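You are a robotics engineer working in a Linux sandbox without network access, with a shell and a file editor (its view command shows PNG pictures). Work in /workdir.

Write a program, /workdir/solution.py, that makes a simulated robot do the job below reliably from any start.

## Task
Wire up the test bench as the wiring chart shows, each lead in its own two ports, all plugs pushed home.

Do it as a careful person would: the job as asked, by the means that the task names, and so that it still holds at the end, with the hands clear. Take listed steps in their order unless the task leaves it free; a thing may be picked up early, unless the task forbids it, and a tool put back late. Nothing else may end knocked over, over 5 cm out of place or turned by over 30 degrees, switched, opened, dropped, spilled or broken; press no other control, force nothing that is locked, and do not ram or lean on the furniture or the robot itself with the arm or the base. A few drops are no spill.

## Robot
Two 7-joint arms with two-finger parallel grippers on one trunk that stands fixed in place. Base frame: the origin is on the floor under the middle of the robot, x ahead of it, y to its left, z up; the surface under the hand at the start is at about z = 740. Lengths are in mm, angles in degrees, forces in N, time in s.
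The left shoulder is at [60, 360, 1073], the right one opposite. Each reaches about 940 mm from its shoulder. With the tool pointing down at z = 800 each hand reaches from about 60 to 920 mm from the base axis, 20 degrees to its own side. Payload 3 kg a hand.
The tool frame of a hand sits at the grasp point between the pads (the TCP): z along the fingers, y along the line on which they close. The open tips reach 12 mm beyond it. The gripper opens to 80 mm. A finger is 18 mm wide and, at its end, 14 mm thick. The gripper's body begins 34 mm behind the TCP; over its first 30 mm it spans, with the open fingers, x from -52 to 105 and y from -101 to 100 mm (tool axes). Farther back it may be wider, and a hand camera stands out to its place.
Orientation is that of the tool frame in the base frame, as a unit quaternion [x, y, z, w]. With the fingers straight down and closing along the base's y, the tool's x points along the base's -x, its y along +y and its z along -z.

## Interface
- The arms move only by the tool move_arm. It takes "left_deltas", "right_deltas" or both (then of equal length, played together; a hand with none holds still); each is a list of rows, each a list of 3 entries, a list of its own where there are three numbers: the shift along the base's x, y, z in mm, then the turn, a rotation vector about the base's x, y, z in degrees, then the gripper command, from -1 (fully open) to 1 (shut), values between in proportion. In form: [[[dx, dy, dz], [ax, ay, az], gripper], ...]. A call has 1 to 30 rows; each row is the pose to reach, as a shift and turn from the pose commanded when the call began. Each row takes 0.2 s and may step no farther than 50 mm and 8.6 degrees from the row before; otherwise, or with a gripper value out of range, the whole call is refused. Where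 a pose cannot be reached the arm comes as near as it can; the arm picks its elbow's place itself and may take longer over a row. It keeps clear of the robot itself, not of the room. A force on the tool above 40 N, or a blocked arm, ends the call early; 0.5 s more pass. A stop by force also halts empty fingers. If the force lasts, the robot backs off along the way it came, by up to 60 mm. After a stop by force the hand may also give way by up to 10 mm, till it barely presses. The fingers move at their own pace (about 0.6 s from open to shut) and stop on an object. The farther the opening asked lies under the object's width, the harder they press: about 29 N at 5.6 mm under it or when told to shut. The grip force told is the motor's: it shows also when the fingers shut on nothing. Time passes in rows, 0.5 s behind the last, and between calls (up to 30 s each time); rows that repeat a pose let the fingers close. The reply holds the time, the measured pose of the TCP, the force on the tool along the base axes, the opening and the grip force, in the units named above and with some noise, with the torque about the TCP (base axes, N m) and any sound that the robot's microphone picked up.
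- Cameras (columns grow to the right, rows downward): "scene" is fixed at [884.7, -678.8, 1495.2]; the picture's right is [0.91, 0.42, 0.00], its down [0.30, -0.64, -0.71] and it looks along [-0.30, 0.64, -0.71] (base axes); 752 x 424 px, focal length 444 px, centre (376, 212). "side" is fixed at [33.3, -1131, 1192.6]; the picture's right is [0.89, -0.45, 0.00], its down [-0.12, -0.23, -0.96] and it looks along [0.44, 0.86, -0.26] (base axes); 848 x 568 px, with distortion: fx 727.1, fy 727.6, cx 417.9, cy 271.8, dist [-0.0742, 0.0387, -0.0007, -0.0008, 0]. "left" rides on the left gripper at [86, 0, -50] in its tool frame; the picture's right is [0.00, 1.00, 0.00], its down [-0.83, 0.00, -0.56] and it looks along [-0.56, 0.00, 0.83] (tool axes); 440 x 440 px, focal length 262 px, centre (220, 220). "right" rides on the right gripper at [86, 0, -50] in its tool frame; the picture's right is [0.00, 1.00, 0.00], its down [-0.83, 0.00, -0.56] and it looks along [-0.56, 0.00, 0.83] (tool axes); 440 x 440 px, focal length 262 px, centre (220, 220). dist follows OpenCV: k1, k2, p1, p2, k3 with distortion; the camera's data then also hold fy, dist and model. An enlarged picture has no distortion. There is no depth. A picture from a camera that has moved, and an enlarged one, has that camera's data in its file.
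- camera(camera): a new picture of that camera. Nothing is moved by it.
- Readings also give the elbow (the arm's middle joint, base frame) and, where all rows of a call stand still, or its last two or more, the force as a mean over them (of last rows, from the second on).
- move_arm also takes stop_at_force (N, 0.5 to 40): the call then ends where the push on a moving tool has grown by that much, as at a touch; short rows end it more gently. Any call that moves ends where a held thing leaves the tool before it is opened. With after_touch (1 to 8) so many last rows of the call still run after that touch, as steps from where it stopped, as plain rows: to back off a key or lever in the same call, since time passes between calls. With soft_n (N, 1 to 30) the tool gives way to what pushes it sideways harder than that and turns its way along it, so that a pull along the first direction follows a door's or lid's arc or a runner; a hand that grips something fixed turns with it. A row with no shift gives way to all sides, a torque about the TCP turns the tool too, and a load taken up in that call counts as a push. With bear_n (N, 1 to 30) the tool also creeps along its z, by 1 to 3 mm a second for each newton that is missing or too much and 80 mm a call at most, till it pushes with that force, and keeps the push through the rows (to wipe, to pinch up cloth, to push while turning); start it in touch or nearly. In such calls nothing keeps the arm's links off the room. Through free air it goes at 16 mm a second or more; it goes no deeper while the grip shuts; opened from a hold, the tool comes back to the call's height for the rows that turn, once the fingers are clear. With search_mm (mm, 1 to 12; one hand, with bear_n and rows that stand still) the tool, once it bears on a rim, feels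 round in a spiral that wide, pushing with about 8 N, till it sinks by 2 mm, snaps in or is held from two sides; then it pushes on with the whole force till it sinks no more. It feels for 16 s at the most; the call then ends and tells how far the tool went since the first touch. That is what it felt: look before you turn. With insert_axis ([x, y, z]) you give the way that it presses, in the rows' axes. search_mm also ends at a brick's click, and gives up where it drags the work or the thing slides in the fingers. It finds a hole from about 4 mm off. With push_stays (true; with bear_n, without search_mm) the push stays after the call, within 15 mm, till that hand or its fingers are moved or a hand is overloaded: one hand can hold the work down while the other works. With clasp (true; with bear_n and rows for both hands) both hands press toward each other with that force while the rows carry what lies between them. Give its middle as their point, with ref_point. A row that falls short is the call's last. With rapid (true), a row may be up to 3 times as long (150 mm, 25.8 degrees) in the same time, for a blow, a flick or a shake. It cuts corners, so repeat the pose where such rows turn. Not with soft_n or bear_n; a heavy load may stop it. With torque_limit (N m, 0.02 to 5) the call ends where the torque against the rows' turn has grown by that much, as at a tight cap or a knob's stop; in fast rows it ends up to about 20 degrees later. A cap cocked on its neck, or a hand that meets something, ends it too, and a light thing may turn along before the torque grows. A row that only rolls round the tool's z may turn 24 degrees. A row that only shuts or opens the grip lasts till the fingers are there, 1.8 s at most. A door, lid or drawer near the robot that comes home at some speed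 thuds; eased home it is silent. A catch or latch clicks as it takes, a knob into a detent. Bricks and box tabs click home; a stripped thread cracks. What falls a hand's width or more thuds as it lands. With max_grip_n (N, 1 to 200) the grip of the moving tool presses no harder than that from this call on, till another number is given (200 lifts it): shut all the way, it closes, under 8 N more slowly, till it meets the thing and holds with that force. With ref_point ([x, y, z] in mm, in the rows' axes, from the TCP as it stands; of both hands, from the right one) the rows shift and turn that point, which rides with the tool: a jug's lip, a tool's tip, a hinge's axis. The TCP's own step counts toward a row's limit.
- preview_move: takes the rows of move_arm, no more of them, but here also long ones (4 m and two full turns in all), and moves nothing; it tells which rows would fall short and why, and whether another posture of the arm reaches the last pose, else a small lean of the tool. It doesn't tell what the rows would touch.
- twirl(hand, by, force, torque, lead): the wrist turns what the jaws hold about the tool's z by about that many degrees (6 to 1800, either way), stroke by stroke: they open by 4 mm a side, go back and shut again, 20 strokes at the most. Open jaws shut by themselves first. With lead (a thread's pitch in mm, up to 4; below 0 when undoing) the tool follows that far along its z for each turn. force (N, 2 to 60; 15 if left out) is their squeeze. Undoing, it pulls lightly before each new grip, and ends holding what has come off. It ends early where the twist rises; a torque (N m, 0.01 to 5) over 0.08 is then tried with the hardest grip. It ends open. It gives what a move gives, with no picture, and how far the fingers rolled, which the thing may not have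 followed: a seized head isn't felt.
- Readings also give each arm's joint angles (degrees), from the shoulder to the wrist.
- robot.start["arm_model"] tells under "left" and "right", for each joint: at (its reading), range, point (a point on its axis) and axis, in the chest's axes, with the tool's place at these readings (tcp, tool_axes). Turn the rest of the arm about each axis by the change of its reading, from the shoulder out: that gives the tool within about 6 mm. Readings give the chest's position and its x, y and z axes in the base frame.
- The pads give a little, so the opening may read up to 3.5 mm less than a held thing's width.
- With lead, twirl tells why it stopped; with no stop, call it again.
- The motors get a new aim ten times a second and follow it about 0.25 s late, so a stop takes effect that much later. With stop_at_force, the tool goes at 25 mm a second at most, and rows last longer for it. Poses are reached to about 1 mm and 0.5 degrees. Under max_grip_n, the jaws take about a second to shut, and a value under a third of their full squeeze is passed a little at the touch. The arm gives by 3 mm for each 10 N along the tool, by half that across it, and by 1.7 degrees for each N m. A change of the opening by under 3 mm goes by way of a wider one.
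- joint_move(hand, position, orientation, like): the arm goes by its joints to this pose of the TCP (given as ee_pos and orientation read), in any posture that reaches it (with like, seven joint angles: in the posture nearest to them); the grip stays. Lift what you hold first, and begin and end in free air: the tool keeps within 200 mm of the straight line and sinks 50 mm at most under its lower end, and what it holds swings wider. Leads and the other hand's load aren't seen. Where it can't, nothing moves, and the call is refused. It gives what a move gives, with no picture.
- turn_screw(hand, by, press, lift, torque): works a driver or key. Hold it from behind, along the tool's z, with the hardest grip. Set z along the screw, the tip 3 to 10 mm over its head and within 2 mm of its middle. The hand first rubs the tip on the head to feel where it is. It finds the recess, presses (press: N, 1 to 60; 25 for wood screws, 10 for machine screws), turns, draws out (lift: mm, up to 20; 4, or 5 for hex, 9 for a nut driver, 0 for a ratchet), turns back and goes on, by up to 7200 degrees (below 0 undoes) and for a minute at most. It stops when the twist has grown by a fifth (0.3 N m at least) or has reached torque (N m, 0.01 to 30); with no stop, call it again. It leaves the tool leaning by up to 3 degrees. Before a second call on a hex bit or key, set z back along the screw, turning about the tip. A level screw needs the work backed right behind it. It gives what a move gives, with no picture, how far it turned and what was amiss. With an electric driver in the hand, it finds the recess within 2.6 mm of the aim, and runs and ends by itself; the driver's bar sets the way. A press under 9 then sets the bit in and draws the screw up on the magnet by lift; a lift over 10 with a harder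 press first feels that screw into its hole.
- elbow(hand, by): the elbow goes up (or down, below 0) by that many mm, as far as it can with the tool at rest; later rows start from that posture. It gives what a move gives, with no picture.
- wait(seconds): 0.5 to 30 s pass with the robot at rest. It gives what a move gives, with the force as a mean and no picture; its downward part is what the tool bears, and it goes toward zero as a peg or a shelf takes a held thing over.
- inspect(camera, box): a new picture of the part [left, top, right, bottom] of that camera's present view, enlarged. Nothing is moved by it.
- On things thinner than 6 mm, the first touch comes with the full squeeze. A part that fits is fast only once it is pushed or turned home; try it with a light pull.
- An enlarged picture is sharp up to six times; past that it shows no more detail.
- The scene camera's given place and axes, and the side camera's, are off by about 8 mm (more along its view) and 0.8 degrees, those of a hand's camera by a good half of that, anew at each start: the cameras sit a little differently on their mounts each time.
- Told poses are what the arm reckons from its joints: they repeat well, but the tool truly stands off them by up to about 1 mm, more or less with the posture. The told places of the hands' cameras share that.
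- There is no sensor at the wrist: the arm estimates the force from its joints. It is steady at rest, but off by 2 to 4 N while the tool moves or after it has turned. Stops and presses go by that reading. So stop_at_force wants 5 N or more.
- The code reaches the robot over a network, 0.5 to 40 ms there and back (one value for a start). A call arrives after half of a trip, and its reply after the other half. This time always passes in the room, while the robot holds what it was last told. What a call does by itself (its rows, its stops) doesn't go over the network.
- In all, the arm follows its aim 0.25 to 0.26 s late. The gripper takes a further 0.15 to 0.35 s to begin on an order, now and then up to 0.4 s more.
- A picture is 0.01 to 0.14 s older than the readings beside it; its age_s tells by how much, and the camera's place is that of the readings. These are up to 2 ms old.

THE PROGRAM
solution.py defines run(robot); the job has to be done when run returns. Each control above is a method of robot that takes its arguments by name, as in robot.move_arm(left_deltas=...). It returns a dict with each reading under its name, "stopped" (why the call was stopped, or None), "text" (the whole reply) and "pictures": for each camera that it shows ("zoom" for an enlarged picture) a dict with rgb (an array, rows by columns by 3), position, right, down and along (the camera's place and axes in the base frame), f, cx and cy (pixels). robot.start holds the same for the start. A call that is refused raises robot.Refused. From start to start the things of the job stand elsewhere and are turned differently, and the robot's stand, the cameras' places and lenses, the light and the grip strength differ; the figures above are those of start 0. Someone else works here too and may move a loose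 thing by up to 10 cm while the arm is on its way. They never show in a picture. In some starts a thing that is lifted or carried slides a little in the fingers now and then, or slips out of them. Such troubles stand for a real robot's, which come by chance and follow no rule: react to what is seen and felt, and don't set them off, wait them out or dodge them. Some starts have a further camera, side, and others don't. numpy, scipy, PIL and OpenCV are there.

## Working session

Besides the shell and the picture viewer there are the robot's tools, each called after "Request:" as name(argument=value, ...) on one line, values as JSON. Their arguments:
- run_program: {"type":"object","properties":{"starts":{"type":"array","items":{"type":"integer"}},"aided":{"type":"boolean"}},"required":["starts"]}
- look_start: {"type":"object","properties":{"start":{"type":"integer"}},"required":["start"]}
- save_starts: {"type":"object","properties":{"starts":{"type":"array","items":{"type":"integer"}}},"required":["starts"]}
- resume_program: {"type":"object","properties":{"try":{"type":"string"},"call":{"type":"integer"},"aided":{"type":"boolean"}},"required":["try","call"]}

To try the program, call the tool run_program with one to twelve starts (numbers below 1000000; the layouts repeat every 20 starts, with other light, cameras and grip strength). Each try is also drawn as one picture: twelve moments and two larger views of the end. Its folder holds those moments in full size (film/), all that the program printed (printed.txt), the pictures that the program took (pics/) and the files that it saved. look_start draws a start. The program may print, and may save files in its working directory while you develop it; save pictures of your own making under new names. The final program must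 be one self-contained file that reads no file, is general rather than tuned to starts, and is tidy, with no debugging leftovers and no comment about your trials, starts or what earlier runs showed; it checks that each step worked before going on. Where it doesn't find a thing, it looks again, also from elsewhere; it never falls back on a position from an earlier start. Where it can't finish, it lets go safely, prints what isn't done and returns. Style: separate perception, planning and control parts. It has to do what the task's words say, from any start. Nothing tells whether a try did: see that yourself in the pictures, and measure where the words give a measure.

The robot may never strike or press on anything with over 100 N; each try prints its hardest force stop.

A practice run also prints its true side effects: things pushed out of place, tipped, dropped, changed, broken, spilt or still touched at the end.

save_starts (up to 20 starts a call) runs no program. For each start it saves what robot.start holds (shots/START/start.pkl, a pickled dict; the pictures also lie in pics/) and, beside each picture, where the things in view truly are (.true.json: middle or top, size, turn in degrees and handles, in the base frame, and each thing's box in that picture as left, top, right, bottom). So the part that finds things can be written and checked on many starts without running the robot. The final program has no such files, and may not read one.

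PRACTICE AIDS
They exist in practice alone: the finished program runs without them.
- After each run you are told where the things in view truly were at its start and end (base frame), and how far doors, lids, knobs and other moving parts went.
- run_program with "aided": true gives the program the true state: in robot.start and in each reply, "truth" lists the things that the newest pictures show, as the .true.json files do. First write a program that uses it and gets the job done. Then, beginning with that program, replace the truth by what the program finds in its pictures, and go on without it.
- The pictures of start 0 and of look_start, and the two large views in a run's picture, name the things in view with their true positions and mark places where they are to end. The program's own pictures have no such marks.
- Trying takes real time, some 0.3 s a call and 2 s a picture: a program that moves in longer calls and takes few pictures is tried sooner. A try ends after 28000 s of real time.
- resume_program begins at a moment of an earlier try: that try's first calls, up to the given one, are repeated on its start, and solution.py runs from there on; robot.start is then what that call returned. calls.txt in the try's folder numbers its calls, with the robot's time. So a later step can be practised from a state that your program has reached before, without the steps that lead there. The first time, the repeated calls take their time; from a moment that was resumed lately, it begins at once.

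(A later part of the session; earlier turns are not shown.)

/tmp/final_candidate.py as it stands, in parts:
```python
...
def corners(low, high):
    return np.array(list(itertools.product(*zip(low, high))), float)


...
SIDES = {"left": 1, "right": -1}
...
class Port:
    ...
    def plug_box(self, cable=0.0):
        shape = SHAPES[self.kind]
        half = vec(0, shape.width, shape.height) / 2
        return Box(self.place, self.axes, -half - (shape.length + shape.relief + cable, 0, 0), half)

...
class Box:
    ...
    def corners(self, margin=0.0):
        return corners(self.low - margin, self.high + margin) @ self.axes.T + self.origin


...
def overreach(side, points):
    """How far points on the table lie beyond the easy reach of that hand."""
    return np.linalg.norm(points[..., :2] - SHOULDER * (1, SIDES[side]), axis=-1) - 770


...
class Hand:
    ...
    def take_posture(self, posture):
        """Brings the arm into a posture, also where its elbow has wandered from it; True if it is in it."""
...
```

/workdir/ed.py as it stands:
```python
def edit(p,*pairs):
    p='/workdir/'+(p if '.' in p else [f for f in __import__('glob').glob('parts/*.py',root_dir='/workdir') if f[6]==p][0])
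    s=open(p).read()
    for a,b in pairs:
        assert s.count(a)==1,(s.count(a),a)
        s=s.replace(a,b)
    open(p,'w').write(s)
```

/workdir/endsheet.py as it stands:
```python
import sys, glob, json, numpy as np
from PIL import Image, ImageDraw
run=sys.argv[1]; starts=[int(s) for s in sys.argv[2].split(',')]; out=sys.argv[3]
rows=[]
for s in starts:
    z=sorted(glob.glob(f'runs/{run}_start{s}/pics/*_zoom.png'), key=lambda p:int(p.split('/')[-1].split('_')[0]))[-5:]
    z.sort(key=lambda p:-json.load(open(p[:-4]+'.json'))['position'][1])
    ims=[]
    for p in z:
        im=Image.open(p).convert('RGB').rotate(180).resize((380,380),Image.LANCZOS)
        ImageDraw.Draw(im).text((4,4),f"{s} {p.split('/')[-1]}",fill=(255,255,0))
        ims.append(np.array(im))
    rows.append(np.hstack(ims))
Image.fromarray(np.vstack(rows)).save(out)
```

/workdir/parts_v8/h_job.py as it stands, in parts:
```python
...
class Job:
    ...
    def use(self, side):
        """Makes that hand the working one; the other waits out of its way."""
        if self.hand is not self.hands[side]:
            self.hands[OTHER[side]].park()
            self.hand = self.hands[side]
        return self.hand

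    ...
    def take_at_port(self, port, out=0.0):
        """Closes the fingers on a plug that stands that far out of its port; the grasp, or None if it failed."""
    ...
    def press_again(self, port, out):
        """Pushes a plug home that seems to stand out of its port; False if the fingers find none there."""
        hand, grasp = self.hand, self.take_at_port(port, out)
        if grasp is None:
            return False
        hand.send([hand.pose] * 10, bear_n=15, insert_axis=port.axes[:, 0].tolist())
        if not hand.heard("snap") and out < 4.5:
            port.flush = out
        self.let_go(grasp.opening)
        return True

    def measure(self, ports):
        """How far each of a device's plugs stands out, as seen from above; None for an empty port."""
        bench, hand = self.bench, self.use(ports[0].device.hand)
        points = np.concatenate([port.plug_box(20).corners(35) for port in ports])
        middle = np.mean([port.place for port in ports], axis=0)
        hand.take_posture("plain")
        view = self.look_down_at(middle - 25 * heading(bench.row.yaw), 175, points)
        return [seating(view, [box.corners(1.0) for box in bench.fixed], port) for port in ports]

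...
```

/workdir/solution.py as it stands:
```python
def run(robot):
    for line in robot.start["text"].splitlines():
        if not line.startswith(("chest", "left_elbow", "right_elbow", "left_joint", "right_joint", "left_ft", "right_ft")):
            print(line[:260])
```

Request:
resume_program(try="026_start186", call=53)

```text
start 186: the program ran to its end; ended at 93 s after 0 calls; force stops 0; side effects: tb black lead a is still touched; picture: runs/029_start186/film.png
truly, at the start (base frame, mm): black lead middle [467.0, 342.0, 743.0]; black plug middle [587.0, 361.0, 745.0], turned -93.0 degrees; black plug middle [584.0, 309.0, 745.0], turned -93.0 degrees; red lead middle [525.0, 238.0, 743.0]; red plug middle [643.0, 264.0, 745.0], turned -90.0 degrees; red plug middle [643.0, 212.0, 745.0], turned -90.0 degrees; blue lead middle [490.0, 74.0, 743.0]; blue plug middle [603.0, 102.0, 745.0], turned -80.0 degrees; blue plug middle [612.0, 51.0, 745.0], turned -80.0 degrees; yellow lead middle [411.0, 1.0, 743.0]; yellow plug middle [530.0, 23.0, 745.0], turned -92.0 degrees; yellow plug middle [529.0, -28.0, 745.0], turned -92.0 degrees; white lead middle [381.0, -113.0, 742.0]; white plug middle [499.0, -101.0, 744.0], turned -97.0 degrees; white plug middle [493.0, -153.0, 743.0], turned -97.0 degrees; green lead middle [546.0, -225.0, 742.0]
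truly, at the end (base frame, mm): black lead middle [508.0, 358.0, 749.0]; black plug middle [657.0, 370.0, 770.0], turned -91.0 degrees; black plug middle [585.0, 308.0, 746.0], turned -89.0 degrees; red lead middle [525.0, 238.0, 743.0]; red plug middle [643.0, 264.0, 745.0], turned -90.0 degrees; red plug middle [643.0, 212.0, 745.0], turned -90.0 degrees; blue lead middle [490.0, 74.0, 743.0]; blue plug middle [603.0, 102.0, 745.0], turned -80.0 degrees; blue plug middle [612.0, 51.0, 745.0], turned -80.0 degrees; yellow lead middle [411.0, 1.0, 743.0]; yellow plug middle [530.0, 23.0, 745.0], turned -92.0 degrees; yellow plug middle [529.0, -28.0, 745.0], turned -92.0 degrees; white lead middle [381.0, -113.0, 742.0]; white plug middle [499.0, -101.0, 744.0], turned -97.0 degrees; white plug middle [493.0, -153.0, 743.0], turned -97.0 degrees; green lead middle [546.0, -225.0, 742.0]
time_s: 93.1
left_ee_pos: [651.7, 370.9, 781.5]
left_orientation: [0.941, -0.006, 0.337, 0.002]
left_wrist_force: [-2.2, 0.6, -0.9]
left_mean force: [-7.65, 1.16, 0.33]
left_width: 9.6
left_finger_force: 30.6
right_ee_pos: [420.3, -589.6, 1040.0]
right_orientation: [-0.002, 1.0, -0.003, 0.002]
right_wrist_force: [0.2, -0.2, -1.5]
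right_mean force: [-0.37, -0.79, -0.4]
right_width: 79.9
right_finger_force: 0.0
left joints allow a turn about the tool's z of: [180.0, -240.0]
the left tool went since the first touch: [7.1, 0.8, 0.7]
heard: snap
stopped in row 3 (left hand): it sank and bears again, or is held from two sides; the commanded pose is now the measured one
```

Request:
resume_program(try="026_start186", call=153)

```text
start 186: the program ran to its end; ended at 260 s after 0 calls; force stops 0; side effects: none; picture: runs/030_start186/film.png
truly, at the start (base frame, mm): black lead middle [467.0, 342.0, 743.0]; black plug middle [587.0, 361.0, 745.0], turned -93.0 degrees; black plug middle [584.0, 309.0, 745.0], turned -93.0 degrees; red lead middle [525.0, 238.0, 743.0]; red plug middle [643.0, 264.0, 745.0], turned -90.0 degrees; red plug middle [643.0, 212.0, 745.0], turned -90.0 degrees; blue lead middle [490.0, 74.0, 743.0]; blue plug middle [603.0, 102.0, 745.0], turned -80.0 degrees; blue plug middle [612.0, 51.0, 745.0], turned -80.0 degrees; yellow lead middle [411.0, 1.0, 743.0]; yellow plug middle [530.0, 23.0, 745.0], turned -92.0 degrees; yellow plug middle [529.0, -28.0, 745.0], turned -92.0 degrees; white lead middle [381.0, -113.0, 742.0]; white plug middle [499.0, -101.0, 744.0], turned -97.0 degrees; white plug middle [493.0, -153.0, 743.0], turned -97.0 degrees; green lead middle [546.0, -225.0, 742.0]
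truly, at the end (base frame, mm): black lead middle [544.0, 308.0, 752.0]; black plug middle [657.0, 370.0, 770.0], turned -90.0 degrees; black plug middle [657.0, 238.0, 770.0], turned -90.0 degrees; red lead middle [514.0, 233.0, 748.0]; red plug middle [600.0, 299.0, 746.0], turned -85.0 degrees; blue lead middle [521.0, 110.0, 748.0]; blue plug middle [657.0, 140.0, 770.0], turned -90.0 degrees; blue plug middle [612.0, 50.0, 746.0], turned -80.0 degrees; yellow lead middle [408.0, 1.0, 743.0]; yellow plug middle [524.0, 23.0, 745.0], turned -92.0 degrees; yellow plug middle [529.0, -28.0, 746.0], turned -92.0 degrees; white lead middle [381.0, -113.0, 742.0]; white plug middle [499.0, -101.0, 744.0], turned -97.0 degrees; white plug middle [493.0, -153.0, 743.0], turned -97.0 degrees; green lead middle [546.0, -225.0, 742.0]; green plug middle [659.0, -263.0, 744.0], turned -123.0 degrees
time_s: 259.8
left_ee_pos: [596.2, 13.9, 758.8]
left_orientation: [0.0, 0.997, 0.0, 0.076]
left_wrist_force: [0.6, -0.2, 0.1]
left_width: 22.9
left_finger_force: 0.1
right_ee_pos: [420.3, -590.0, 1040.2]
right_orientation: [-0.002, 1.0, -0.004, 0.002]
right_wrist_force: [0.4, 0.6, -1.1]
right_width: 79.9
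right_finger_force: 0.0
left joints allow a turn about the tool's z of: [280.0, -120.0]
```

Request:
resume_program(try="026_start186", call=85)

```text
start 186: the program ran to its end; ended at 152 s after 0 calls; force stops 0; side effects: tb black lead b is still touched; picture: runs/031_start186/film.png
truly, at the start (base frame, mm): black lead middle [467.0, 342.0, 743.0]; black plug middle [587.0, 361.0, 745.0], turned -93.0 degrees; black plug middle [584.0, 309.0, 745.0], turned -93.0 degrees; red lead middle [525.0, 238.0, 743.0]; red plug middle [643.0, 264.0, 745.0], turned -90.0 degrees; red plug middle [643.0, 212.0, 745.0], turned -90.0 degrees; blue lead middle [490.0, 74.0, 743.0]; blue plug middle [603.0, 102.0, 745.0], turned -80.0 degrees; blue plug middle [612.0, 51.0, 745.0], turned -80.0 degrees; yellow lead middle [411.0, 1.0, 743.0]; yellow plug middle [530.0, 23.0, 745.0], turned -92.0 degrees; yellow plug middle [529.0, -28.0, 745.0], turned -92.0 degrees; white lead middle [381.0, -113.0, 742.0]; white plug middle [499.0, -101.0, 744.0], turned -97.0 degrees; white plug middle [493.0, -153.0, 743.0], turned -97.0 degrees; green lead middle [546.0, -225.0, 742.0]
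truly, at the end (base frame, mm): black lead middle [541.0, 310.0, 755.0]; black plug middle [657.0, 370.0, 770.0], turned -90.0 degrees; black plug middle [658.0, 238.0, 770.0], turned -91.0 degrees; red lead middle [504.0, 237.0, 743.0]; red plug middle [643.0, 264.0, 746.0], turned -90.0 degrees; red plug middle [600.0, 192.0, 745.0], turned -90.0 degrees; blue lead middle [490.0, 74.0, 743.0]; blue plug middle [603.0, 102.0, 745.0], turned -80.0 degrees; blue plug middle [612.0, 51.0, 745.0], turned -80.0 degrees; yellow lead middle [411.0, 1.0, 743.0]; yellow plug middle [530.0, 23.0, 745.0], turned -92.0 degrees; yellow plug middle [529.0, -28.0, 745.0], turned -92.0 degrees; white lead middle [381.0, -113.0, 742.0]; white plug middle [499.0, -101.0, 744.0], turned -97.0 degrees; white plug middle [493.0, -153.0, 743.0], turned -97.0 degrees; green lead middle [546.0, -225.0, 742.0]
time_s: 151.9
left_ee_pos: [650.8, 238.2, 780.4]
left_orientation: [0.945, -0.004, 0.326, 0.006]
left_wrist_force: [-1.2, 0.6, -3.8]
left_mean force: [-6.77, -0.1, -0.72]
left_width: 10.0
left_finger_force: 30.6
right_ee_pos: [420.3, -589.7, 1039.9]
right_orientation: [-0.002, 1.0, -0.003, 0.002]
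right_wrist_force: [0.5, -0.5, 0.0]
right_mean force: [-0.01, 0.28, -1.61]
right_width: 79.9
right_finger_force: 0.0
left joints allow a turn about the tool's z of: [200.0, -220.0]
the left tool went since the first touch: [6.1, 0.0, 0.6]
heard: snap
stopped in row 3 (left hand): it sank and bears again, or is held from two sides; the commanded pose is now the measured one
```

Request:
resume_program(try="026_start186", call=125)

```text
start 186: the program ran to its end; ended at 217 s after 0 calls; force stops 0; side effects: tb yellow lead a is still touched; picture: runs/032_start186/film.png
truly, at the start (base frame, mm): black lead middle [467.0, 342.0, 743.0]; black plug middle [587.0, 361.0, 745.0], turned -93.0 degrees; black plug middle [584.0, 309.0, 745.0], turned -93.0 degrees; red lead middle [525.0, 238.0, 743.0]; red plug middle [643.0, 264.0, 745.0], turned -90.0 degrees; red plug middle [643.0, 212.0, 745.0], turned -90.0 degrees; blue lead middle [490.0, 74.0, 743.0]; blue plug middle [603.0, 102.0, 745.0], turned -80.0 degrees; blue plug middle [612.0, 51.0, 745.0], turned -80.0 degrees; yellow lead middle [411.0, 1.0, 743.0]; yellow plug middle [530.0, 23.0, 745.0], turned -92.0 degrees; yellow plug middle [529.0, -28.0, 745.0], turned -92.0 degrees; white lead middle [381.0, -113.0, 742.0]; white plug middle [499.0, -101.0, 744.0], turned -97.0 degrees; white plug middle [493.0, -153.0, 743.0], turned -97.0 degrees; green lead middle [546.0, -225.0, 742.0]
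truly, at the end (base frame, mm): black lead middle [544.0, 309.0, 752.0]; black plug middle [657.0, 370.0, 770.0], turned -90.0 degrees; black plug middle [657.0, 238.0, 770.0], turned -90.0 degrees; red lead middle [514.0, 235.0, 748.0]; red plug middle [601.0, 298.0, 746.0], turned -87.0 degrees; red plug middle [658.0, 200.0, 770.0], turned -90.0 degrees; blue lead middle [490.0, 74.0, 743.0]; blue plug middle [603.0, 102.0, 745.0], turned -80.0 degrees; blue plug middle [612.0, 51.0, 745.0], turned -80.0 degrees; yellow lead middle [411.0, 0.0, 743.0]; yellow plug middle [531.0, 24.0, 746.0], turned -89.0 degrees; yellow plug middle [529.0, -28.0, 745.0], turned -92.0 degrees; white lead middle [381.0, -113.0, 742.0]; white plug middle [499.0, -101.0, 744.0], turned -97.0 degrees; white plug middle [493.0, -153.0, 743.0], turned -97.0 degrees; green lead middle [546.0, -225.0, 742.0]
time_s: 216.7
left_ee_pos: [528.5, 23.3, 759.4]
left_orientation: [-0.003, 1.0, 0.004, -0.013]
left_wrist_force: [0.0, 1.8, -0.8]
left_mean force: [0.45, 1.72, -0.18]
left_width: 9.2
left_finger_force: 30.6
right_ee_pos: [420.1, -589.7, 1040.0]
right_orientation: [-0.002, 1.0, -0.003, 0.002]
right_wrist_force: [-1.9, 0.8, -1.0]
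right_mean force: [-1.85, 0.46, -0.94]
right_width: 79.9
right_finger_force: 0.0
left joints allow a turn about the tool's z of: [280.0, -120.0]
```

Request:
resume_program(try="026_start186", call=128)

```text
start 186: the program ran to its end; ended at 223 s after 0 calls; force stops 0; side effects: tb yellow lead a is still touched; picture: runs/033_start186/film.png
truly, at the start (base frame, mm): black lead middle [467.0, 342.0, 743.0]; black plug middle [587.0, 361.0, 745.0], turned -93.0 degrees; black plug middle [584.0, 309.0, 745.0], turned -93.0 degrees; red lead middle [525.0, 238.0, 743.0]; red plug middle [643.0, 264.0, 745.0], turned -90.0 degrees; red plug middle [643.0, 212.0, 745.0], turned -90.0 degrees; blue lead middle [490.0, 74.0, 743.0]; blue plug middle [603.0, 102.0, 745.0], turned -80.0 degrees; blue plug middle [612.0, 51.0, 745.0], turned -80.0 degrees; yellow lead middle [411.0, 1.0, 743.0]; yellow plug middle [530.0, 23.0, 745.0], turned -92.0 degrees; yellow plug middle [529.0, -28.0, 745.0], turned -92.0 degrees; white lead middle [381.0, -113.0, 742.0]; white plug middle [499.0, -101.0, 744.0], turned -97.0 degrees; white plug middle [493.0, -153.0, 743.0], turned -97.0 degrees; green lead middle [546.0, -225.0, 742.0]
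truly, at the end (base frame, mm): black lead middle [544.0, 309.0, 752.0]; black plug middle [657.0, 370.0, 770.0], turned -90.0 degrees; black plug middle [657.0, 238.0, 770.0], turned -90.0 degrees; red lead middle [514.0, 235.0, 748.0]; red plug middle [601.0, 298.0, 746.0], turned -87.0 degrees; red plug middle [658.0, 200.0, 770.0], turned -90.0 degrees; blue lead middle [490.0, 74.0, 743.0]; blue plug middle [603.0, 102.0, 745.0], turned -80.0 degrees; blue plug middle [612.0, 51.0, 745.0], turned -80.0 degrees; yellow lead middle [452.0, 6.0, 744.0]; yellow plug middle [602.0, 13.0, 747.0], turned -89.0 degrees; yellow plug middle [531.0, -30.0, 746.0], turned -84.0 degrees; white lead middle [381.0, -113.0, 742.0]; white plug middle [499.0, -101.0, 744.0], turned -97.0 degrees; white plug middle [493.0, -153.0, 743.0], turned -97.0 degrees; green lead middle [546.0, -225.0, 742.0]
time_s: 222.8
left_ee_pos: [599.5, 12.5, 760.5]
left_orientation: [-0.003, 1.0, 0.001, -0.018]
left_wrist_force: [0.5, 0.4, -0.4]
left_width: 9.2
left_finger_force: 29.8
right_ee_pos: [419.9, -590.0, 1040.4]
right_orientation: [-0.002, 1.0, -0.004, 0.002]
right_wrist_force: [-0.2, -1.0, -1.1]
right_width: 79.9
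right_finger_force: 0.0
left joints allow a turn about the tool's z of: [270.0, -110.0]
```

Request:
resume_program(try="026_start186", call=143)

```text
start 186: the program ran to its end; ended at 248 s after 0 calls; force stops 0; side effects: tb blue lead a is still touched; picture: runs/034_start186/film.png
truly, at the start (base frame, mm): black lead middle [467.0, 342.0, 743.0]; black plug middle [587.0, 361.0, 745.0], turned -93.0 degrees; black plug middle [584.0, 309.0, 745.0], turned -93.0 degrees; red lead middle [525.0, 238.0, 743.0]; red plug middle [643.0, 264.0, 745.0], turned -90.0 degrees; red plug middle [643.0, 212.0, 745.0], turned -90.0 degrees; blue lead middle [490.0, 74.0, 743.0]; blue plug middle [603.0, 102.0, 745.0], turned -80.0 degrees; blue plug middle [612.0, 51.0, 745.0], turned -80.0 degrees; yellow lead middle [411.0, 1.0, 743.0]; yellow plug middle [530.0, 23.0, 745.0], turned -92.0 degrees; yellow plug middle [529.0, -28.0, 745.0], turned -92.0 degrees; white lead middle [381.0, -113.0, 742.0]; white plug middle [499.0, -101.0, 744.0], turned -97.0 degrees; white plug middle [493.0, -153.0, 743.0], turned -97.0 degrees; green lead middle [546.0, -225.0, 742.0]
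truly, at the end (base frame, mm): black lead middle [544.0, 309.0, 752.0]; black plug middle [657.0, 370.0, 770.0], turned -90.0 degrees; black plug middle [657.0, 238.0, 770.0], turned -90.0 degrees; red lead middle [514.0, 235.0, 748.0]; red plug middle [601.0, 298.0, 746.0], turned -87.0 degrees; red plug middle [658.0, 200.0, 770.0], turned -90.0 degrees; blue lead middle [521.0, 107.0, 748.0]; blue plug middle [657.0, 140.0, 770.0], turned -90.0 degrees; blue plug middle [612.0, 50.0, 746.0], turned -77.0 degrees; yellow lead middle [452.0, 7.0, 743.0]; yellow plug middle [600.0, 13.0, 746.0], turned -92.0 degrees; yellow plug middle [531.0, -30.0, 746.0], turned -84.0 degrees; white lead middle [381.0, -113.0, 742.0]; white plug middle [499.0, -101.0, 744.0], turned -97.0 degrees; white plug middle [493.0, -153.0, 743.0], turned -97.0 degrees; green lead middle [546.0, -225.0, 742.0]
time_s: 247.6
left_ee_pos: [655.0, 139.4, 781.4]
left_orientation: [-0.001, 0.998, 0.005, 0.058]
left_wrist_force: [-0.8, 0.0, -2.4]
left_mean force: [-7.3, -0.93, 0.66]
left_width: 9.2
left_finger_force: 30.6
right_ee_pos: [420.2, -589.6, 1040.0]
right_orientation: [-0.002, 1.0, -0.003, 0.002]
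right_wrist_force: [-0.8, -0.9, -0.6]
right_mean force: [-1.24, -0.9, -1.04]
right_width: 79.9
right_finger_force: 0.0
left joints allow a turn about the tool's z of: [270.0, -130.0]
the left tool went since the first touch: [6.3, 0.1, 0.3]
heard: snap
stopped in row 3 (left hand): it sank and bears again, or is held from two sides; the commanded pose is now the measured one
```

Request:
resume_program(try="026_start186", call=152)

```text
start 186: the program ran to its end; ended at 259 s after 0 calls; force stops 0; side effects: none; picture: runs/035_start186/film.png
truly, at the start (base frame, mm): black lead middle [467.0, 342.0, 743.0]; black plug middle [587.0, 361.0, 745.0], turned -93.0 degrees; black plug middle [584.0, 309.0, 745.0], turned -93.0 degrees; red lead middle [525.0, 238.0, 743.0]; red plug middle [643.0, 264.0, 745.0], turned -90.0 degrees; red plug middle [643.0, 212.0, 745.0], turned -90.0 degrees; blue lead middle [490.0, 74.0, 743.0]; blue plug middle [603.0, 102.0, 745.0], turned -80.0 degrees; blue plug middle [612.0, 51.0, 745.0], turned -80.0 degrees; yellow lead middle [411.0, 1.0, 743.0]; yellow plug middle [530.0, 23.0, 745.0], turned -92.0 degrees; yellow plug middle [529.0, -28.0, 745.0], turned -92.0 degrees; white lead middle [381.0, -113.0, 742.0]; white plug middle [499.0, -101.0, 744.0], turned -97.0 degrees; white plug middle [493.0, -153.0, 743.0], turned -97.0 degrees; green lead middle [546.0, -225.0, 742.0]
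truly, at the end (base frame, mm): black lead middle [544.0, 309.0, 752.0]; black plug middle [657.0, 370.0, 770.0], turned -90.0 degrees; black plug middle [657.0, 238.0, 770.0], turned -90.0 degrees; red lead middle [514.0, 235.0, 748.0]; red plug middle [601.0, 298.0, 746.0], turned -87.0 degrees; red plug middle [658.0, 200.0, 770.0], turned -90.0 degrees; blue lead middle [521.0, 107.0, 748.0]; blue plug middle [657.0, 140.0, 770.0], turned -90.0 degrees; blue plug middle [612.0, 50.0, 746.0], turned -77.0 degrees; yellow lead middle [452.0, 7.0, 743.0]; yellow plug middle [600.0, 13.0, 746.0], turned -92.0 degrees; yellow plug middle [531.0, -30.0, 746.0], turned -84.0 degrees; white lead middle [381.0, -113.0, 742.0]; white plug middle [499.0, -101.0, 744.0], turned -97.0 degrees; white plug middle [493.0, -153.0, 743.0], turned -97.0 degrees; green lead middle [546.0, -225.0, 742.0]
time_s: 259.1
left_ee_pos: [597.9, 12.8, 773.1]
left_orientation: [-0.007, 0.998, 0.005, 0.068]
left_wrist_force: [-1.9, 0.0, 0.1]
left_width: 22.9
left_finger_force: 0.1
right_ee_pos: [419.9, -589.9, 1040.4]
right_orientation: [-0.002, 1.0, -0.004, 0.002]
right_wrist_force: [-0.6, 0.9, -0.6]
right_width: 79.9
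right_finger_force: 0.0
left joints allow a turn about the tool's z of: [280.0, -120.0]
```

```bash
cd /workdir && cp /tmp/final_candidate.py solution.py && for f in runs/0{1[5-9],2[0-7]}_*/log.txt; do if grep -q "passed its limit" $f; then echo "== $f"; grep -B2 -A2 "passed its limit" $f | cut -c1-230; fi; done
```

```text
== runs/015_start37/log.txt
[371 t626] STEP tester LO plain blue/a [574.5 205.5] -84 s0.80 try 3  loose 4 / 4 real1076 cpu63
[374 t634] close_look blue/a [575.5 203.5] -84 s0.84 true [575.0, 202.0, 749.0] yaw-80 tilt71
[378 t643]   ~ move_arm stopped in row 7 (left hand): the force on the tool passed its limit at 40 N (the readings are from after the stop); the commanded pose is now the mea
[380 t645] close_on True cable plain tilt0 lead9.0 floor-0.1 gap7 skew0 at [546.7 297.8] shut2.9
[383 t654]   ~ move_arm stopped in row 6 (left hand): the force on the tool changed by as much as was asked; the commanded pose now lies on the row's line, as far along as th
--
[432 t726] STEP tester HI plain yellow/a [470.4 232.4] 97 s0.77 try 5 awk loose 4 / 4 real1241 cpu71
[434 t729] close_look yellow/a [470.4 233.4] 99 s0.86 true [470.0, 236.0, 746.0] yaw-79 tilt90
[436 t735]   ~ move_arm stopped in row 7 (left hand): the force on the tool passed its limit at 40 N (the readings are from after the stop); the commanded pose is now the mea
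[438 t737] close_on True cable plain tilt0 lead9.0 floor0.3 gap7 skew180 at [478.  186.5] shut2.6
[444 t748] lay_down [526.1  57.6 849.5]
== runs/017_start116/log.txt
[74 t130] STEP tester IN- leaning black/a [665.7 198.7] -49 s0.60 try 0  j [ -26.  -11.   42.  149. -101.    4.  -64.] loose 12 / 12 real200 cpu25
[78 t138] close_look black/a [666.7 200.2] -51 s0.75 
[84 t154]   ~ move_arm stopped in row 17 (left hand): the force on the tool passed its limit at 40 N (the readings are from after the stop); the commanded pose is now the me
[87 t157] close_on False banana leaning tilt40 lead18.5 floor1.0 gap3.5 skew0 at [700.4 230. ] shut9.8
[89 t159] STEP tester IN- leaning black/a [664.7 200.2] -51 s0.60 try 1  j [ 126.   28. -109.  156.  -57.  -12.  -96.] loose 12 / 12 real232 cpu32
== runs/021_start123/log.txt
[457 t850] STEP meter COM leaning blue/a [531.2 126.5] 6 s0.77 try 9  j [ 8. 24. 16. 98.  0. 75. 24.] loose 1 / 1 real1705 cpu73
[459 t852] close_look blue/a [530.2 126.5] 4 s0.76 
[462 t858]   ~ move_arm heard: thud | stopped in row 1 (left hand): the force on the tool passed its limit at 50 N (the readings are from after the stop); the commanded pose is now the mea
[462 t858] close_on True banana plain tilt0 lead28 floor4.6 gap6 skew0 at [515.2 125.5] shut6.0
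[468 t866] lay_down [494.1 107.1 850.2]
== runs/021_start136/log.txt
[328 t571] close_look black/a [572.4 152.8] -17 s0.83 
[331 t578] close_on True banana plain tilt0 lead6 floor0.4 gap3.5 skew0 at [579.1 150.8] shut9.9
[334 t583]   ~ move_arm stopped in row 4 (left hand): the force on the tool passed its limit at 40 N (the readings are from after the stop); the commanded pose is now the mea
[337 t586] lay_down [554.9 121.8 850.5]
[339 t588] STEP tester IN- leaning black/a [579.4 120.3] -34 s0.58 try 6  j [ 69.  36. -60. 100.  34.  82.  -1.] loose 4 / 4 real1016 cpu69
```

```bash
cd /workdir && python3 - <<'EOF'
from ed import edit
edit('parts/h_job.py',
 ('''        """How far each of a device's plugs stands out, as seen from above; None for an empty port."""
        bench, hand = self.bench, self.use(ports[0].device.hand)
        points = np.concatenate([port.plug_box(20).corners(35) for port in ports])
        middle = np.mean([port.place for port in ports], axis=0)
        hand.take_posture("plain")
''','''        """How far each of a device's plugs stands out, as the nearer hand sees it; None for an empty port."""
        bench = self.bench
        points = np.concatenate([port.plug_box(20).corners(35) for port in ports])
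        middle = np.mean([port.place for port in ports], axis=0)
        self.use(min(SIDES, key=lambda side: overreach(side, middle))).take_posture("plain")
'''))
EOF
./build.sh final && cp solution.py /tmp/final_candidate.py && rm -rf parts_v9 && cp -r parts parts_v9 && diff -r parts parts_v8; awk 'length>120' solution.py | wc -l
```

```text
1867 solution.py
diff -r parts/h_job.py parts_v8/h_job.py
305,306c305,306
<         """How far each of a device's plugs stands out, as the nearer hand sees it; None for an empty port."""
<         bench = self.bench
---
>         """How far each of a device's plugs stands out, as seen from above; None for an empty port."""
>         bench, hand = self.bench, self.use(ports[0].device.hand)
309c309
<         self.use(min(SIDES, key=lambda side: overreach(side, middle))).take_posture("plain")
---
>         hand.take_posture("plain")
0
```

```bash
cd /workdir && python3 - <<'EOF'
from ed import edit
edit('parts/h_job.py',
 ('''        hand, grasp = self.hand, self.take_at_port(port, out)
''','''        hand, grasp = self.use(port.device.hand), self.take_at_port(port, out)
'''))
EOF
./build.sh final && cp solution.py /tmp/final_candidate.py && rm -rf parts_v9 && cp -r parts parts_v9 && sed -n '/def press_again/,/def wire/p' solution.py; ls runs | sed 's/.*start//' | sort -n | uniq | tail -22 | tr '\n' ' '
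```

```text
1867 solution.py
    def press_again(self, port, out):
        """Pushes a plug home that seems to stand out of its port; False if the fingers find none there."""
        hand, grasp = self.use(port.device.hand), self.take_at_port(port, out)
        if grasp is None:
            return False
        hand.send([hand.pose] * 10, bear_n=15, insert_axis=port.axes[:, 0].tolist())
        if not hand.heard("snap") and out < 4.5:
            port.flush = out
        self.let_go(grasp.opening)
        return True

    def measure(self, ports):
        """How far each of a device's plugs stands out, as the nearer hand sees it; None for an empty port."""
        bench = self.bench
        points = np.concatenate([port.plug_box(20).corners(35) for port in ports])
        middle = np.mean([port.place for port in ports], axis=0)
        self.use(min(SIDES, key=lambda side: overreach(side, middle))).take_posture("plain")
        view = self.look_down_at(middle - 25 * heading(bench.row.yaw), 175, points)
        return [seating(view, [box.corners(1.0) for box in bench.fixed], port) for port in ports]

    def check(self, last=None):
        """Looks at every filled port; True if all their plugs are home. Those that came out wait for the port last."""
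        sound = True
        for hand in self.hands.values():
            hand.doubtful = False
        for device in DEVICES if self.hand.side == "left" else DEVICES[::-1]:
            ports = [port for port in self.bench.ports if port.device is device and port.filled]
            for port, out in zip(ports, self.measure(ports) if ports else []):
                if out is not None and out < port.flush + 2.5:
                    continue
                sound = False
                port.attempts += 1
                port.filled = out is not None and port.attempts < self.MAX_ATTEMPTS and self.press_again(port, out)
                if not port.filled:
                    port.waits_for = last if last and last.colour != port.colour else None
                    self.overview(self.bench.across(port.place))
        return sound

    def wire(self):
143 145 146 147 148 150 153 156 157 163 165 176 180 181 182 183 184 185 186 187 188 189 
```

Request:
run_program(starts=[190,191,192,193,194,195,196,197,198,199])

```text
start 190: the program ran to its end; ended at 585 s after 326 calls; force stops 0; side effects: none; picture: runs/036_start190/film.png
truly, at the start (base frame, mm): black lead middle [542.0, 439.0, 743.0]; black plug middle [652.0, 389.0, 745.0], turned -127.0 degrees; black plug middle [621.0, 347.0, 745.0], turned -127.0 degrees; red lead middle [559.0, 320.0, 743.0]; red plug middle [684.0, 307.0, 745.0], turned -122.0 degrees; red plug middle [657.0, 263.0, 745.0], turned -121.0 degrees; blue lead middle [486.0, 108.0, 743.0]; blue plug middle [592.0, 167.0, 745.0], turned -73.0 degrees; blue plug middle [607.0, 117.0, 745.0], turned -73.0 degrees; yellow lead middle [515.0, -28.0, 743.0]; yellow plug middle [614.0, 43.0, 745.0], turned -67.0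 degrees; yellow plug middle [634.0, -5.0, 745.0], turned -67.0 degrees; white lead middle [492.0, -162.0, 742.0]; white plug middle [581.0, -84.0, 744.0], turned -62.0 degrees; white plug middle [606.0, -130.0, 743.0], turned -62.0 degrees; green lead middle [456.0, -236.0, 745.0]
truly, at the end (base frame, mm): black lead middle [591.0, 358.0, 755.0]; black plug middle [708.0, 420.0, 770.0], turned -90.0 degrees; black plug middle [708.0, 288.0, 770.0], turned -90.0 degrees; red lead middle [593.0, 300.0, 754.0]; red plug middle [708.0, 380.0, 770.0], turned -90.0 degrees; red plug middle [708.0, 250.0, 770.0], turned -90.0 degrees; blue lead middle [656.0, 77.0, 772.0]; blue plug middle [707.0, 190.0, 770.0], turned -90.0 degrees; blue plug middle [729.0, 66.0, 783.0], turned 90.0 degrees; yellow lead middle [663.0, 37.0, 771.0]; yellow plug middle [708.0, 152.0, 770.0], turned -90.0 degrees; yellow plug middle [730.0, 34.0, 783.0], turned 85.0 degrees; white lead middle [595.0, -132.0, 754.0]; white plug middle [705.0, -52.0, 770.0], turned -90.0 degrees; white plug middle [707.0, -219.0, 769.0], turned -90.0 degrees; green lead middle [598.0, -188.0, 755.0]

start 191: the program ran to its end; ended at 593 s after 345 calls; force stops 0; side effects: none; picture: runs/036_start191/film.png
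truly, at the start (base frame, mm): black lead middle [531.0, 250.0, 744.0]; black plug middle [638.0, 305.0, 745.0], turned -78.0 degrees; black plug middle [652.0, 256.0, 745.0], turned -78.0 degrees; red lead middle [546.0, 223.0, 743.0]; red plug middle [669.0, 201.0, 745.0], turned -112.0 degrees; red plug middle [642.0, 155.0, 745.0], turned -106.0 degrees; blue lead middle [572.0, 34.0, 743.0]; blue plug middle [687.0, 69.0, 745.0], turned -87.0 degrees; blue plug middle [692.0, 17.0, 745.0], turned -86.0 degrees; yellow lead middle [488.0, 21.0, 744.0]; yellow plug middle [601.0, -18.0, 746.0], turned -120.0 degrees; yellow plug middle [577.0, -63.0, 745.0], turned -122.0 degrees; white lead middle [570.0, -122.0, 744.0]; white plug middle [688.0, -95.0, 744.0], turned -99.0 degrees; white plug middle [681.0, -147.0, 743.0], turned -99.0 degrees; green lead middle [571.0, -193.0, 742.0]
truly, at the end (base frame, mm): black lead middle [591.0, 259.0, 754.0]; black plug middle [708.0, 320.0, 770.0], turned -90.0 degrees; black plug middle [706.0, 188.0, 770.0], turned -90.0 degrees; red lead middle [593.0, 219.0, 752.0]; red plug middle [707.0, 280.0, 770.0], turned -90.0 degrees; red plug middle [708.0, 150.0, 770.0], turned -90.0 degrees; blue lead middle [668.0, -28.0, 766.0]; blue plug middle [707.0, 90.0, 770.0], turned -90.0 degrees; blue plug middle [729.0, -34.0, 783.0], turned 89.0 degrees; yellow lead middle [663.0, -63.0, 772.0]; yellow plug middle [708.0, 52.0, 770.0], turned -90.0 degrees; yellow plug middle [729.0, -66.0, 783.0], turned 85.0 degrees; white lead middle [596.0, -246.0, 756.0]; white plug middle [705.0, -152.0, 770.0], turned -90.0 degrees; white plug middle [707.0, -319.0, 769.0], turned -91.0 degrees; green lead middle [598.0, -289.0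, 755.0]

start 192: the program ran to its end; ended at 612 s after 335 calls; force stops 0; side effects: none; picture: runs/036_start192/film.png
truly, at the start (base frame, mm): black lead middle [398.0, 400.0, 743.0]; black plug middle [511.0, 445.0, 745.0], turned -81.0 degrees; black plug middle [519.0, 394.0, 745.0], turned -81.0 degrees; red lead middle [473.0, 316.0, 743.0]; red plug middle [592.0, 340.0, 745.0], turned -91.0 degrees; red plug middle [591.0, 288.0, 745.0], turned -91.0 degrees; blue lead middle [393.0, 152.0, 743.0]; blue plug middle [510.0, 184.0, 745.0], turned -87.0 degrees; blue plug middle [513.0, 133.0, 745.0], turned -87.0 degrees; yellow lead middle [460.0, 98.0, 743.0]; yellow plug middle [580.0, 134.0, 745.0], turned -112.0 degrees; yellow plug middle [561.0, 86.0, 745.0], turned -112.0 degrees; white lead middle [394.0, -137.0, 742.0]; white plug middle [490.0, -68.0, 744.0], turned -67.0 degrees; white plug middle [510.0, -115.0, 743.0], turned -68.0 degrees; green lead middle [387.0, -185.0, 744.0]
truly, at the end (base frame, mm): black lead middle [491.0, 358.0, 755.0]; black plug middle [607.0, 420.0, 770.0], turned -90.0 degrees; black plug middle [608.0, 288.0, 770.0], turned -90.0 degrees; red lead middle [491.0, 315.0, 754.0]; red plug middle [608.0, 380.0, 770.0], turned -90.0 degrees; red plug middle [607.0, 250.0, 770.0], turned -90.0 degrees; blue lead middle [568.0, 70.0, 773.0]; blue plug middle [608.0, 190.0, 770.0], turned -90.0 degrees; blue plug middle [629.0, 66.0, 783.0], turned 83.0 degrees; yellow lead middle [620.0, 32.0, 772.0]; yellow plug middle [608.0, 152.0, 770.0], turned -90.0 degrees; yellow plug middle [630.0, 34.0, 783.0], turned 95.0 degrees; white lead middle [495.0, -139.0, 754.0]; white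 plug middle [605.0, -52.0, 770.0], turned -90.0 degrees; white plug middle [607.0, -220.0, 769.0], turned -90.0 degrees; green lead middle [498.0, -193.0, 754.0]

start 193: the program ran to its end; ended at 663 s after 367 calls; force stops 0; side effects: none; picture: runs/036_start193/film.png
truly, at the start (base frame, mm): black lead middle [354.0, 289.0, 743.0]; black plug middle [470.0, 326.0, 745.0], turned -81.0 degrees; black plug middle [473.0, 283.0, 745.0], turned -82.0 degrees; red lead middle [444.0, 313.0, 743.0]; red plug middle [565.0, 301.0, 745.0], turned -109.0 degrees; red plug middle [548.0, 251.0, 745.0], turned -108.0 degrees; blue lead middle [400.0, 158.0, 744.0]; blue plug middle [509.0, 211.0, 745.0], turned -77.0 degrees; blue plug middle [521.0, 160.0, 745.0], turned -76.0 degrees; yellow lead middle [455.0, 106.0, 743.0]; yellow plug middle [576.0, 110.0, 745.0], turned -100.0 degrees; yellow plug middle [567.0, 59.0, 745.0], turned -100.0 degrees; white lead middle [450.0, -235.0, 742.0]; white plug middle [529.0, -148.0, 744.0], turned -55.0 degrees; white plug middle [559.0, -190.0, 743.0], turned -55.0 degrees; green lead middle [372.0, -330.0, 743.0]
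truly, at the end (base frame, mm): black lead middle [492.0, 309.0, 754.0]; black plug middle [608.0, 370.0, 770.0], turned -90.0 degrees; black plug middle [608.0, 238.0, 770.0], turned -90.0 degrees; red lead middle [491.0, 261.0, 755.0]; red plug middle [608.0, 330.0, 770.0], turned -90.0 degrees; red plug middle [607.0, 200.0, 770.0], turned -90.0 degrees; blue lead middle [560.0, 25.0, 771.0]; blue plug middle [607.0, 140.0, 770.0], turned -90.0 degrees; blue plug middle [629.0, 16.0, 783.0], turned 84.0 degrees; yellow lead middle [546.0, 1.0, 770.0]; yellow plug middle [608.0, 102.0, 770.0], turned -90.0 degrees; yellow plug middle [629.0, -16.0, 783.0], turned 87.0 degrees; white lead middle [495.0, -184.0, 754.0]; white plug middle [605.0, -102.0, 770.0], turned -90.0 degrees; white plug middle [607.0, -270.0, 769.0], turned -90.0 degrees; green lead middle [498.0, -238.0, 755.0]

start 194: the program ran to its end; ended at 741 s after 430 calls; force stops 0; side effects: none; picture: runs/036_start194/film.png
truly, at the start (base frame, mm): black lead middle [377.0, 207.0, 744.0]; black plug middle [461.0, 297.0, 745.0], turned -57.0 degrees; black plug middle [488.0, 252.0, 745.0], turned -52.0 degrees; red lead middle [480.0, 194.0, 743.0]; red plug middle [567.0, 278.0, 745.0], turned -59.0 degrees; red plug middle [595.0, 234.0, 745.0], turned -59.0 degrees; blue lead middle [383.0, 42.0, 744.0]; blue plug middle [490.0, 100.0, 745.0], turned -73.0 degrees; blue plug middle [504.0, 51.0, 745.0], turned -74.0 degrees; yellow lead middle [443.0, 16.0, 743.0]; yellow plug middle [563.0, 6.0, 745.0], turned -107.0 degrees; yellow plug middle [548.0, -44.0, 745.0], turned -107.0 degrees; white lead middle [463.0, -107.0, 742.0]; white plug middle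 [573.0, -150.0, 744.0], turned -124.0 degrees; white plug middle [544.0, -193.0, 743.0], turned -124.0 degrees; green lead middle [382.0, -306.0, 742.0]
truly, at the end (base frame, mm): black lead middle [493.0, 254.0, 755.0]; black plug middle [606.0, 320.0, 770.0], turned -90.0 degrees; black plug middle [608.0, 188.0, 770.0], turned -90.0 degrees; red lead middle [497.0, 192.0, 752.0]; red plug middle [608.0, 280.0, 770.0], turned -90.0 degrees; red plug middle [608.0, 150.0, 770.0], turned -90.0 degrees; blue lead middle [563.0, -27.0, 774.0]; blue plug middle [607.0, 90.0, 770.0], turned -90.0 degrees; blue plug middle [630.0, -34.0, 783.0], turned 87.0 degrees; yellow lead middle [545.0, -48.0, 769.0]; yellow plug middle [607.0, 52.0, 770.0], turned -90.0 degrees; yellow plug middle [629.0, -66.0, 783.0], turned 88.0 degrees; white lead middle [495.0, -234.0, 755.0]; white plug middle [605.0, -152.0, 770.0], turned -90.0 degrees; white plug middle [607.0, -319.0, 769.0], turned -90.0 degrees; green lead middle [498.0, -284.0, 754.0]

start 195: the program ran to its end; ended at 568 s after 318 calls; force stops 0; side effects: none; picture: runs/036_start195/film.png
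truly, at the start (base frame, mm): black lead middle [491.0, 264.0, 743.0]; black plug middle [609.0, 294.0, 745.0], turned -88.0 degrees; black plug middle [610.0, 242.0, 745.0], turned -88.0 degrees; red lead middle [549.0, 130.0, 744.0]; red plug middle [654.0, 198.0, 745.0], turned -68.0 degrees; red plug middle [665.0, 147.0, 745.0], turned -68.0 degrees; blue lead middle [544.0, 41.0, 744.0]; blue plug middle [642.0, 98.0, 745.0], turned -72.0 degrees; blue plug middle [672.0, 53.0, 745.0], turned -74.0 degrees; yellow lead middle [554.0, 16.0, 746.0]; yellow plug middle [670.0, -38.0, 745.0], turned -126.0 degrees; yellow plug middle [628.0, -71.0, 745.0], turned -118.0 degrees; white lead middle [516.0, -97.0, 742.0]; white plug middle [626.0, -140.0, 744.0], turned -124.0 degrees; white plug middle [597.0, -183.0, 743.0], turned -124.0 degrees; green lead middle [571.0, -338.0, 742.0]
truly, at the end (base frame, mm): black lead middle [592.0, 260.0, 753.0]; black plug middle [707.0, 320.0, 770.0], turned -90.0 degrees; black plug middle [707.0, 188.0, 770.0], turned -90.0 degrees; red lead middle [609.0, 172.0, 757.0]; red plug middle [707.0, 280.0, 770.0], turned -90.0 degrees; red plug middle [707.0, 150.0, 770.0], turned -90.0 degrees; blue lead middle [638.0, 8.0, 786.0]; blue plug middle [707.0, 90.0, 770.0], turned -90.0 degrees; blue plug middle [729.0, -34.0, 783.0], turned 82.0 degrees; yellow lead middle [662.0, -63.0, 772.0]; yellow plug middle [707.0, 52.0, 770.0], turned -90.0 degrees; yellow plug middle [729.0, -66.0, 783.0], turned 81.0 degrees; white lead middle [595.0, -236.0, 755.0]; white plug middle [705.0, -152.0, 770.0], turned -90.0 degrees; white plug middle [707.0, -319.0, 769.0], turned -90.0 degrees; green lead middle [598.0, -295.0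, 755.0]

start 196: the program ran to its end; ended at 583 s after 324 calls; force stops 0; side effects: none; picture: runs/036_start196/film.png
truly, at the start (base frame, mm): black lead middle [500.0, 257.0, 743.0]; black plug middle [623.0, 257.0, 745.0], turned -103.0 degrees; black plug middle [609.0, 207.0, 745.0], turned -102.0 degrees; red lead middle [499.0, 186.0, 743.0]; red plug middle [611.0, 140.0, 745.0], turned -124.0 degrees; red plug middle [582.0, 96.0, 745.0], turned -124.0 degrees; blue lead middle [489.0, -3.0, 744.0]; blue plug middle [610.0, 22.0, 745.0], turned -90.0 degrees; blue plug middle [605.0, -31.0, 745.0], turned -88.0 degrees; yellow lead middle [543.0, -81.0, 743.0]; yellow plug middle [664.0, -85.0, 745.0], turned -104.0 degrees; yellow plug middle [652.0, -135.0, 745.0], turned -104.0 degrees; white lead middle [446.0, -273.0, 743.0]; white plug middle [549.0, -216.0, 744.0], turned -79.0 degrees; white plug middle [565.0, -268.0, 743.0], turned -72.0 degrees; green lead middle [441.0, -288.0, 743.0]
truly, at the end (base frame, mm): black lead middle [592.0, 209.0, 754.0]; black plug middle [708.0, 270.0, 770.0], turned -90.0 degrees; black plug middle [707.0, 138.0, 770.0], turned -90.0 degrees; red lead middle [591.0, 168.0, 755.0]; red plug middle [708.0, 230.0, 770.0], turned -90.0 degrees; red plug middle [708.0, 100.0, 770.0], turned -90.0 degrees; blue lead middle [657.0, -73.0, 772.0]; blue plug middle [707.0, 40.0, 770.0], turned -90.0 degrees; blue plug middle [730.0, -84.0, 784.0], turned 98.0 degrees; yellow lead middle [663.0, -113.0, 772.0]; yellow plug middle [707.0, 2.0, 770.0], turned -90.0 degrees; yellow plug middle [729.0, -116.0, 783.0], turned 94.0 degrees; white lead middle [595.0, -289.0, 754.0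]; white plug middle [705.0, -202.0, 770.0], turned -90.0 degrees; white plug middle [707.0, -369.0, 769.0], turned -90.0 degrees; green lead middle [598.0, -334.0, 754.0]

start 197: the program ran to its end; ended at 685 s after 368 calls; force stops 0; side effects: none; picture: runs/036_start197/film.png
truly, at the start (base frame, mm): black lead middle [459.0, 294.0, 743.0]; black plug middle [556.0, 361.0, 745.0], turned -70.0 degrees; black plug middle [582.0, 314.0, 745.0], turned -69.0 degrees; red lead middle [448.0, 253.0, 744.0]; red plug middle [569.0, 260.0, 745.0], turned -95.0 degrees; red plug middle [561.0, 210.0, 745.0], turned -98.0 degrees; blue lead middle [459.0, 60.0, 744.0]; blue plug middle [547.0, 144.0, 745.0], turned -59.0 degrees; blue plug middle [573.0, 99.0, 745.0], turned -58.0 degrees; yellow lead middle [527.0, 59.0, 747.0]; yellow plug middle [642.0, 99.0, 745.0], turned -84.0 degrees; yellow plug middle [647.0, 47.0, 745.0], turned -84.0 degrees; white lead middle [491.0, 5.0, 742.0]; white plug middle [610.0, 1.0, 744.0], turned -105.0 degrees; white plug middle [596.0, -49.0, 743.0], turned -103.0 degrees; green lead middle [479.0, -251.0, 743.0]
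truly, at the end (base frame, mm): black lead middle [541.0, 301.0, 755.0]; black plug middle [658.0, 370.0, 770.0], turned -90.0 degrees; black plug middle [658.0, 238.0, 770.0], turned -90.0 degrees; red lead middle [541.0, 261.0, 754.0]; red plug middle [658.0, 330.0, 770.0], turned -90.0 degrees; red plug middle [657.0, 200.0, 770.0], turned -90.0 degrees; blue lead middle [602.0, 29.0, 773.0]; blue plug middle [657.0, 140.0, 770.0], turned -90.0 degrees; blue plug middle [679.0, 16.0, 784.0], turned 85.0 degrees; yellow lead middle [608.0, -13.0, 774.0]; yellow plug middle [657.0, 102.0, 770.0], turned -90.0 degrees; yellow plug middle [679.0, -16.0, 783.0], turned 83.0 degrees; white lead middle [544.0, -189.0, 754.0]; white plug middle [656.0, -102.0, 770.0], turned -90.0 degrees; white plug middle [656.0, -271.0, 768.0], turned -91.0 degrees; green lead middle [549.0, -250.0, 754.0]

start 198: the program ran to its end; ended at 588 s after 329 calls; force stops 0; side effects: none; picture: runs/036_start198/film.png
truly, at the start (base frame, mm): black lead middle [392.0, 249.0, 743.0]; black plug middle [484.0, 328.0, 745.0], turned -62.0 degrees; black plug middle [508.0, 282.0, 745.0], turned -62.0 degrees; red lead middle [449.0, 90.0, 743.0]; red plug middle [541.0, 168.0, 745.0], turned -64.0 degrees; red plug middle [567.0, 123.0, 745.0], turned -61.0 degrees; blue lead middle [425.0, 96.0, 745.0]; blue plug middle [540.0, 68.0, 745.0], turned -107.0 degrees; blue plug middle [522.0, 23.0, 745.0], turned -116.0 degrees; yellow lead middle [449.0, -89.0, 743.0]; yellow plug middle [564.0, -50.0, 745.0], turned -84.0 degrees; yellow plug middle [570.0, -101.0, 745.0], turned -84.0 degrees; white lead middle [338.0, -168.0, 742.0]; white plug middle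 [454.0, -146.0, 744.0], turned -92.0 degrees; white plug middle [453.0, -198.0, 743.0], turned -92.0 degrees; green lead middle [446.0, -184.0, 746.0]
truly, at the end (base frame, mm): black lead middle [491.0, 257.0, 755.0]; black plug middle [607.0, 320.0, 770.0], turned -90.0 degrees; black plug middle [607.0, 188.0, 770.0], turned -90.0 degrees; red lead middle [491.0, 210.0, 754.0]; red plug middle [607.0, 280.0, 770.0], turned -90.0 degrees; red plug middle [607.0, 150.0, 770.0], turned -90.0 degrees; blue lead middle [555.0, -23.0, 772.0]; blue plug middle [607.0, 90.0, 770.0], turned -90.0 degrees; blue plug middle [629.0, -34.0, 783.0], turned 84.0 degrees; yellow lead middle [564.0, -63.0, 771.0]; yellow plug middle [607.0, 52.0, 770.0], turned -90.0 degrees; yellow plug middle [629.0, -66.0, 783.0], turned 93.0 degrees; white lead middle [495.0, -236.0, 755.0]; white plug middle [606.0, -152.0, 770.0], turned -90.0 degrees; white plug middle [607.0, -319.0, 769.0], turned -90.0 degrees; green lead middle [497.0, -293.0, 756.0]

start 199: the program ran to its end; ended at 657 s after 362 calls; force stops 0; side effects: none; picture: runs/036_start199/film.png
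truly, at the start (base frame, mm): black lead middle [467.0, 340.0, 743.0]; black plug middle [548.0, 431.0, 745.0], turned -54.0 degrees; black plug middle [578.0, 389.0, 745.0], turned -54.0 degrees; red lead middle [416.0, 285.0, 744.0]; red plug middle [536.0, 301.0, 745.0], turned -95.0 degrees; red plug middle [532.0, 249.0, 745.0], turned -95.0 degrees; blue lead middle [475.0, 122.0, 743.0]; blue plug middle [594.0, 146.0, 745.0], turned -91.0 degrees; blue plug middle [593.0, 94.0, 745.0], turned -91.0 degrees; yellow lead middle [358.0, 6.0, 743.0]; yellow plug middle [467.0, 58.0, 745.0], turned -77.0 degrees; yellow plug middle [479.0, 8.0, 745.0], turned -77.0 degrees; white lead middle [479.0, -64.0, 742.0]; white plug middle [596.0, -79.0, 744.0], turned -110.0 degrees; white plug middle [579.0, -128.0, 743.0], turned -110.0 degrees; green lead middle [326.0, -200.0, 741.0]
truly, at the end (base frame, mm): black lead middle [491.0, 350.0, 754.0]; black plug middle [607.0, 420.0, 770.0], turned -90.0 degrees; black plug middle [608.0, 288.0, 770.0], turned -90.0 degrees; red lead middle [491.0, 311.0, 755.0]; red plug middle [608.0, 380.0, 770.0], turned -90.0 degrees; red plug middle [608.0, 250.0, 770.0], turned -90.0 degrees; blue lead middle [554.0, 85.0, 765.0]; blue plug middle [607.0, 190.0, 770.0], turned -90.0 degrees; blue plug middle [629.0, 66.0, 783.0], turned 85.0 degrees; yellow lead middle [555.0, 44.0, 771.0]; yellow plug middle [607.0, 152.0, 770.0], turned -90.0 degrees; yellow plug middle [630.0, 34.0, 783.0], turned 104.0 degrees; white lead middle [495.0, -132.0, 754.0]; white plug middle [605.0, -52.0, 770.0], turned -90.0 degrees; white plug middle [607.0, -219.0, 769.0], turned -90.0 degrees; green lead middle [498.0, -187.0,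 754.0]
```

```bash
cd /workdir; wc -c runs/036_*/printed.txt | tail -1; sed -i 's/(380,380)/(300,300)/' endsheet.py; python3 endsheet.py 036 190,191,192,193,194 v/e1.png; python3 endsheet.py 036 195,196,197,198,199 v/e2.png
```

```text
0 total
```

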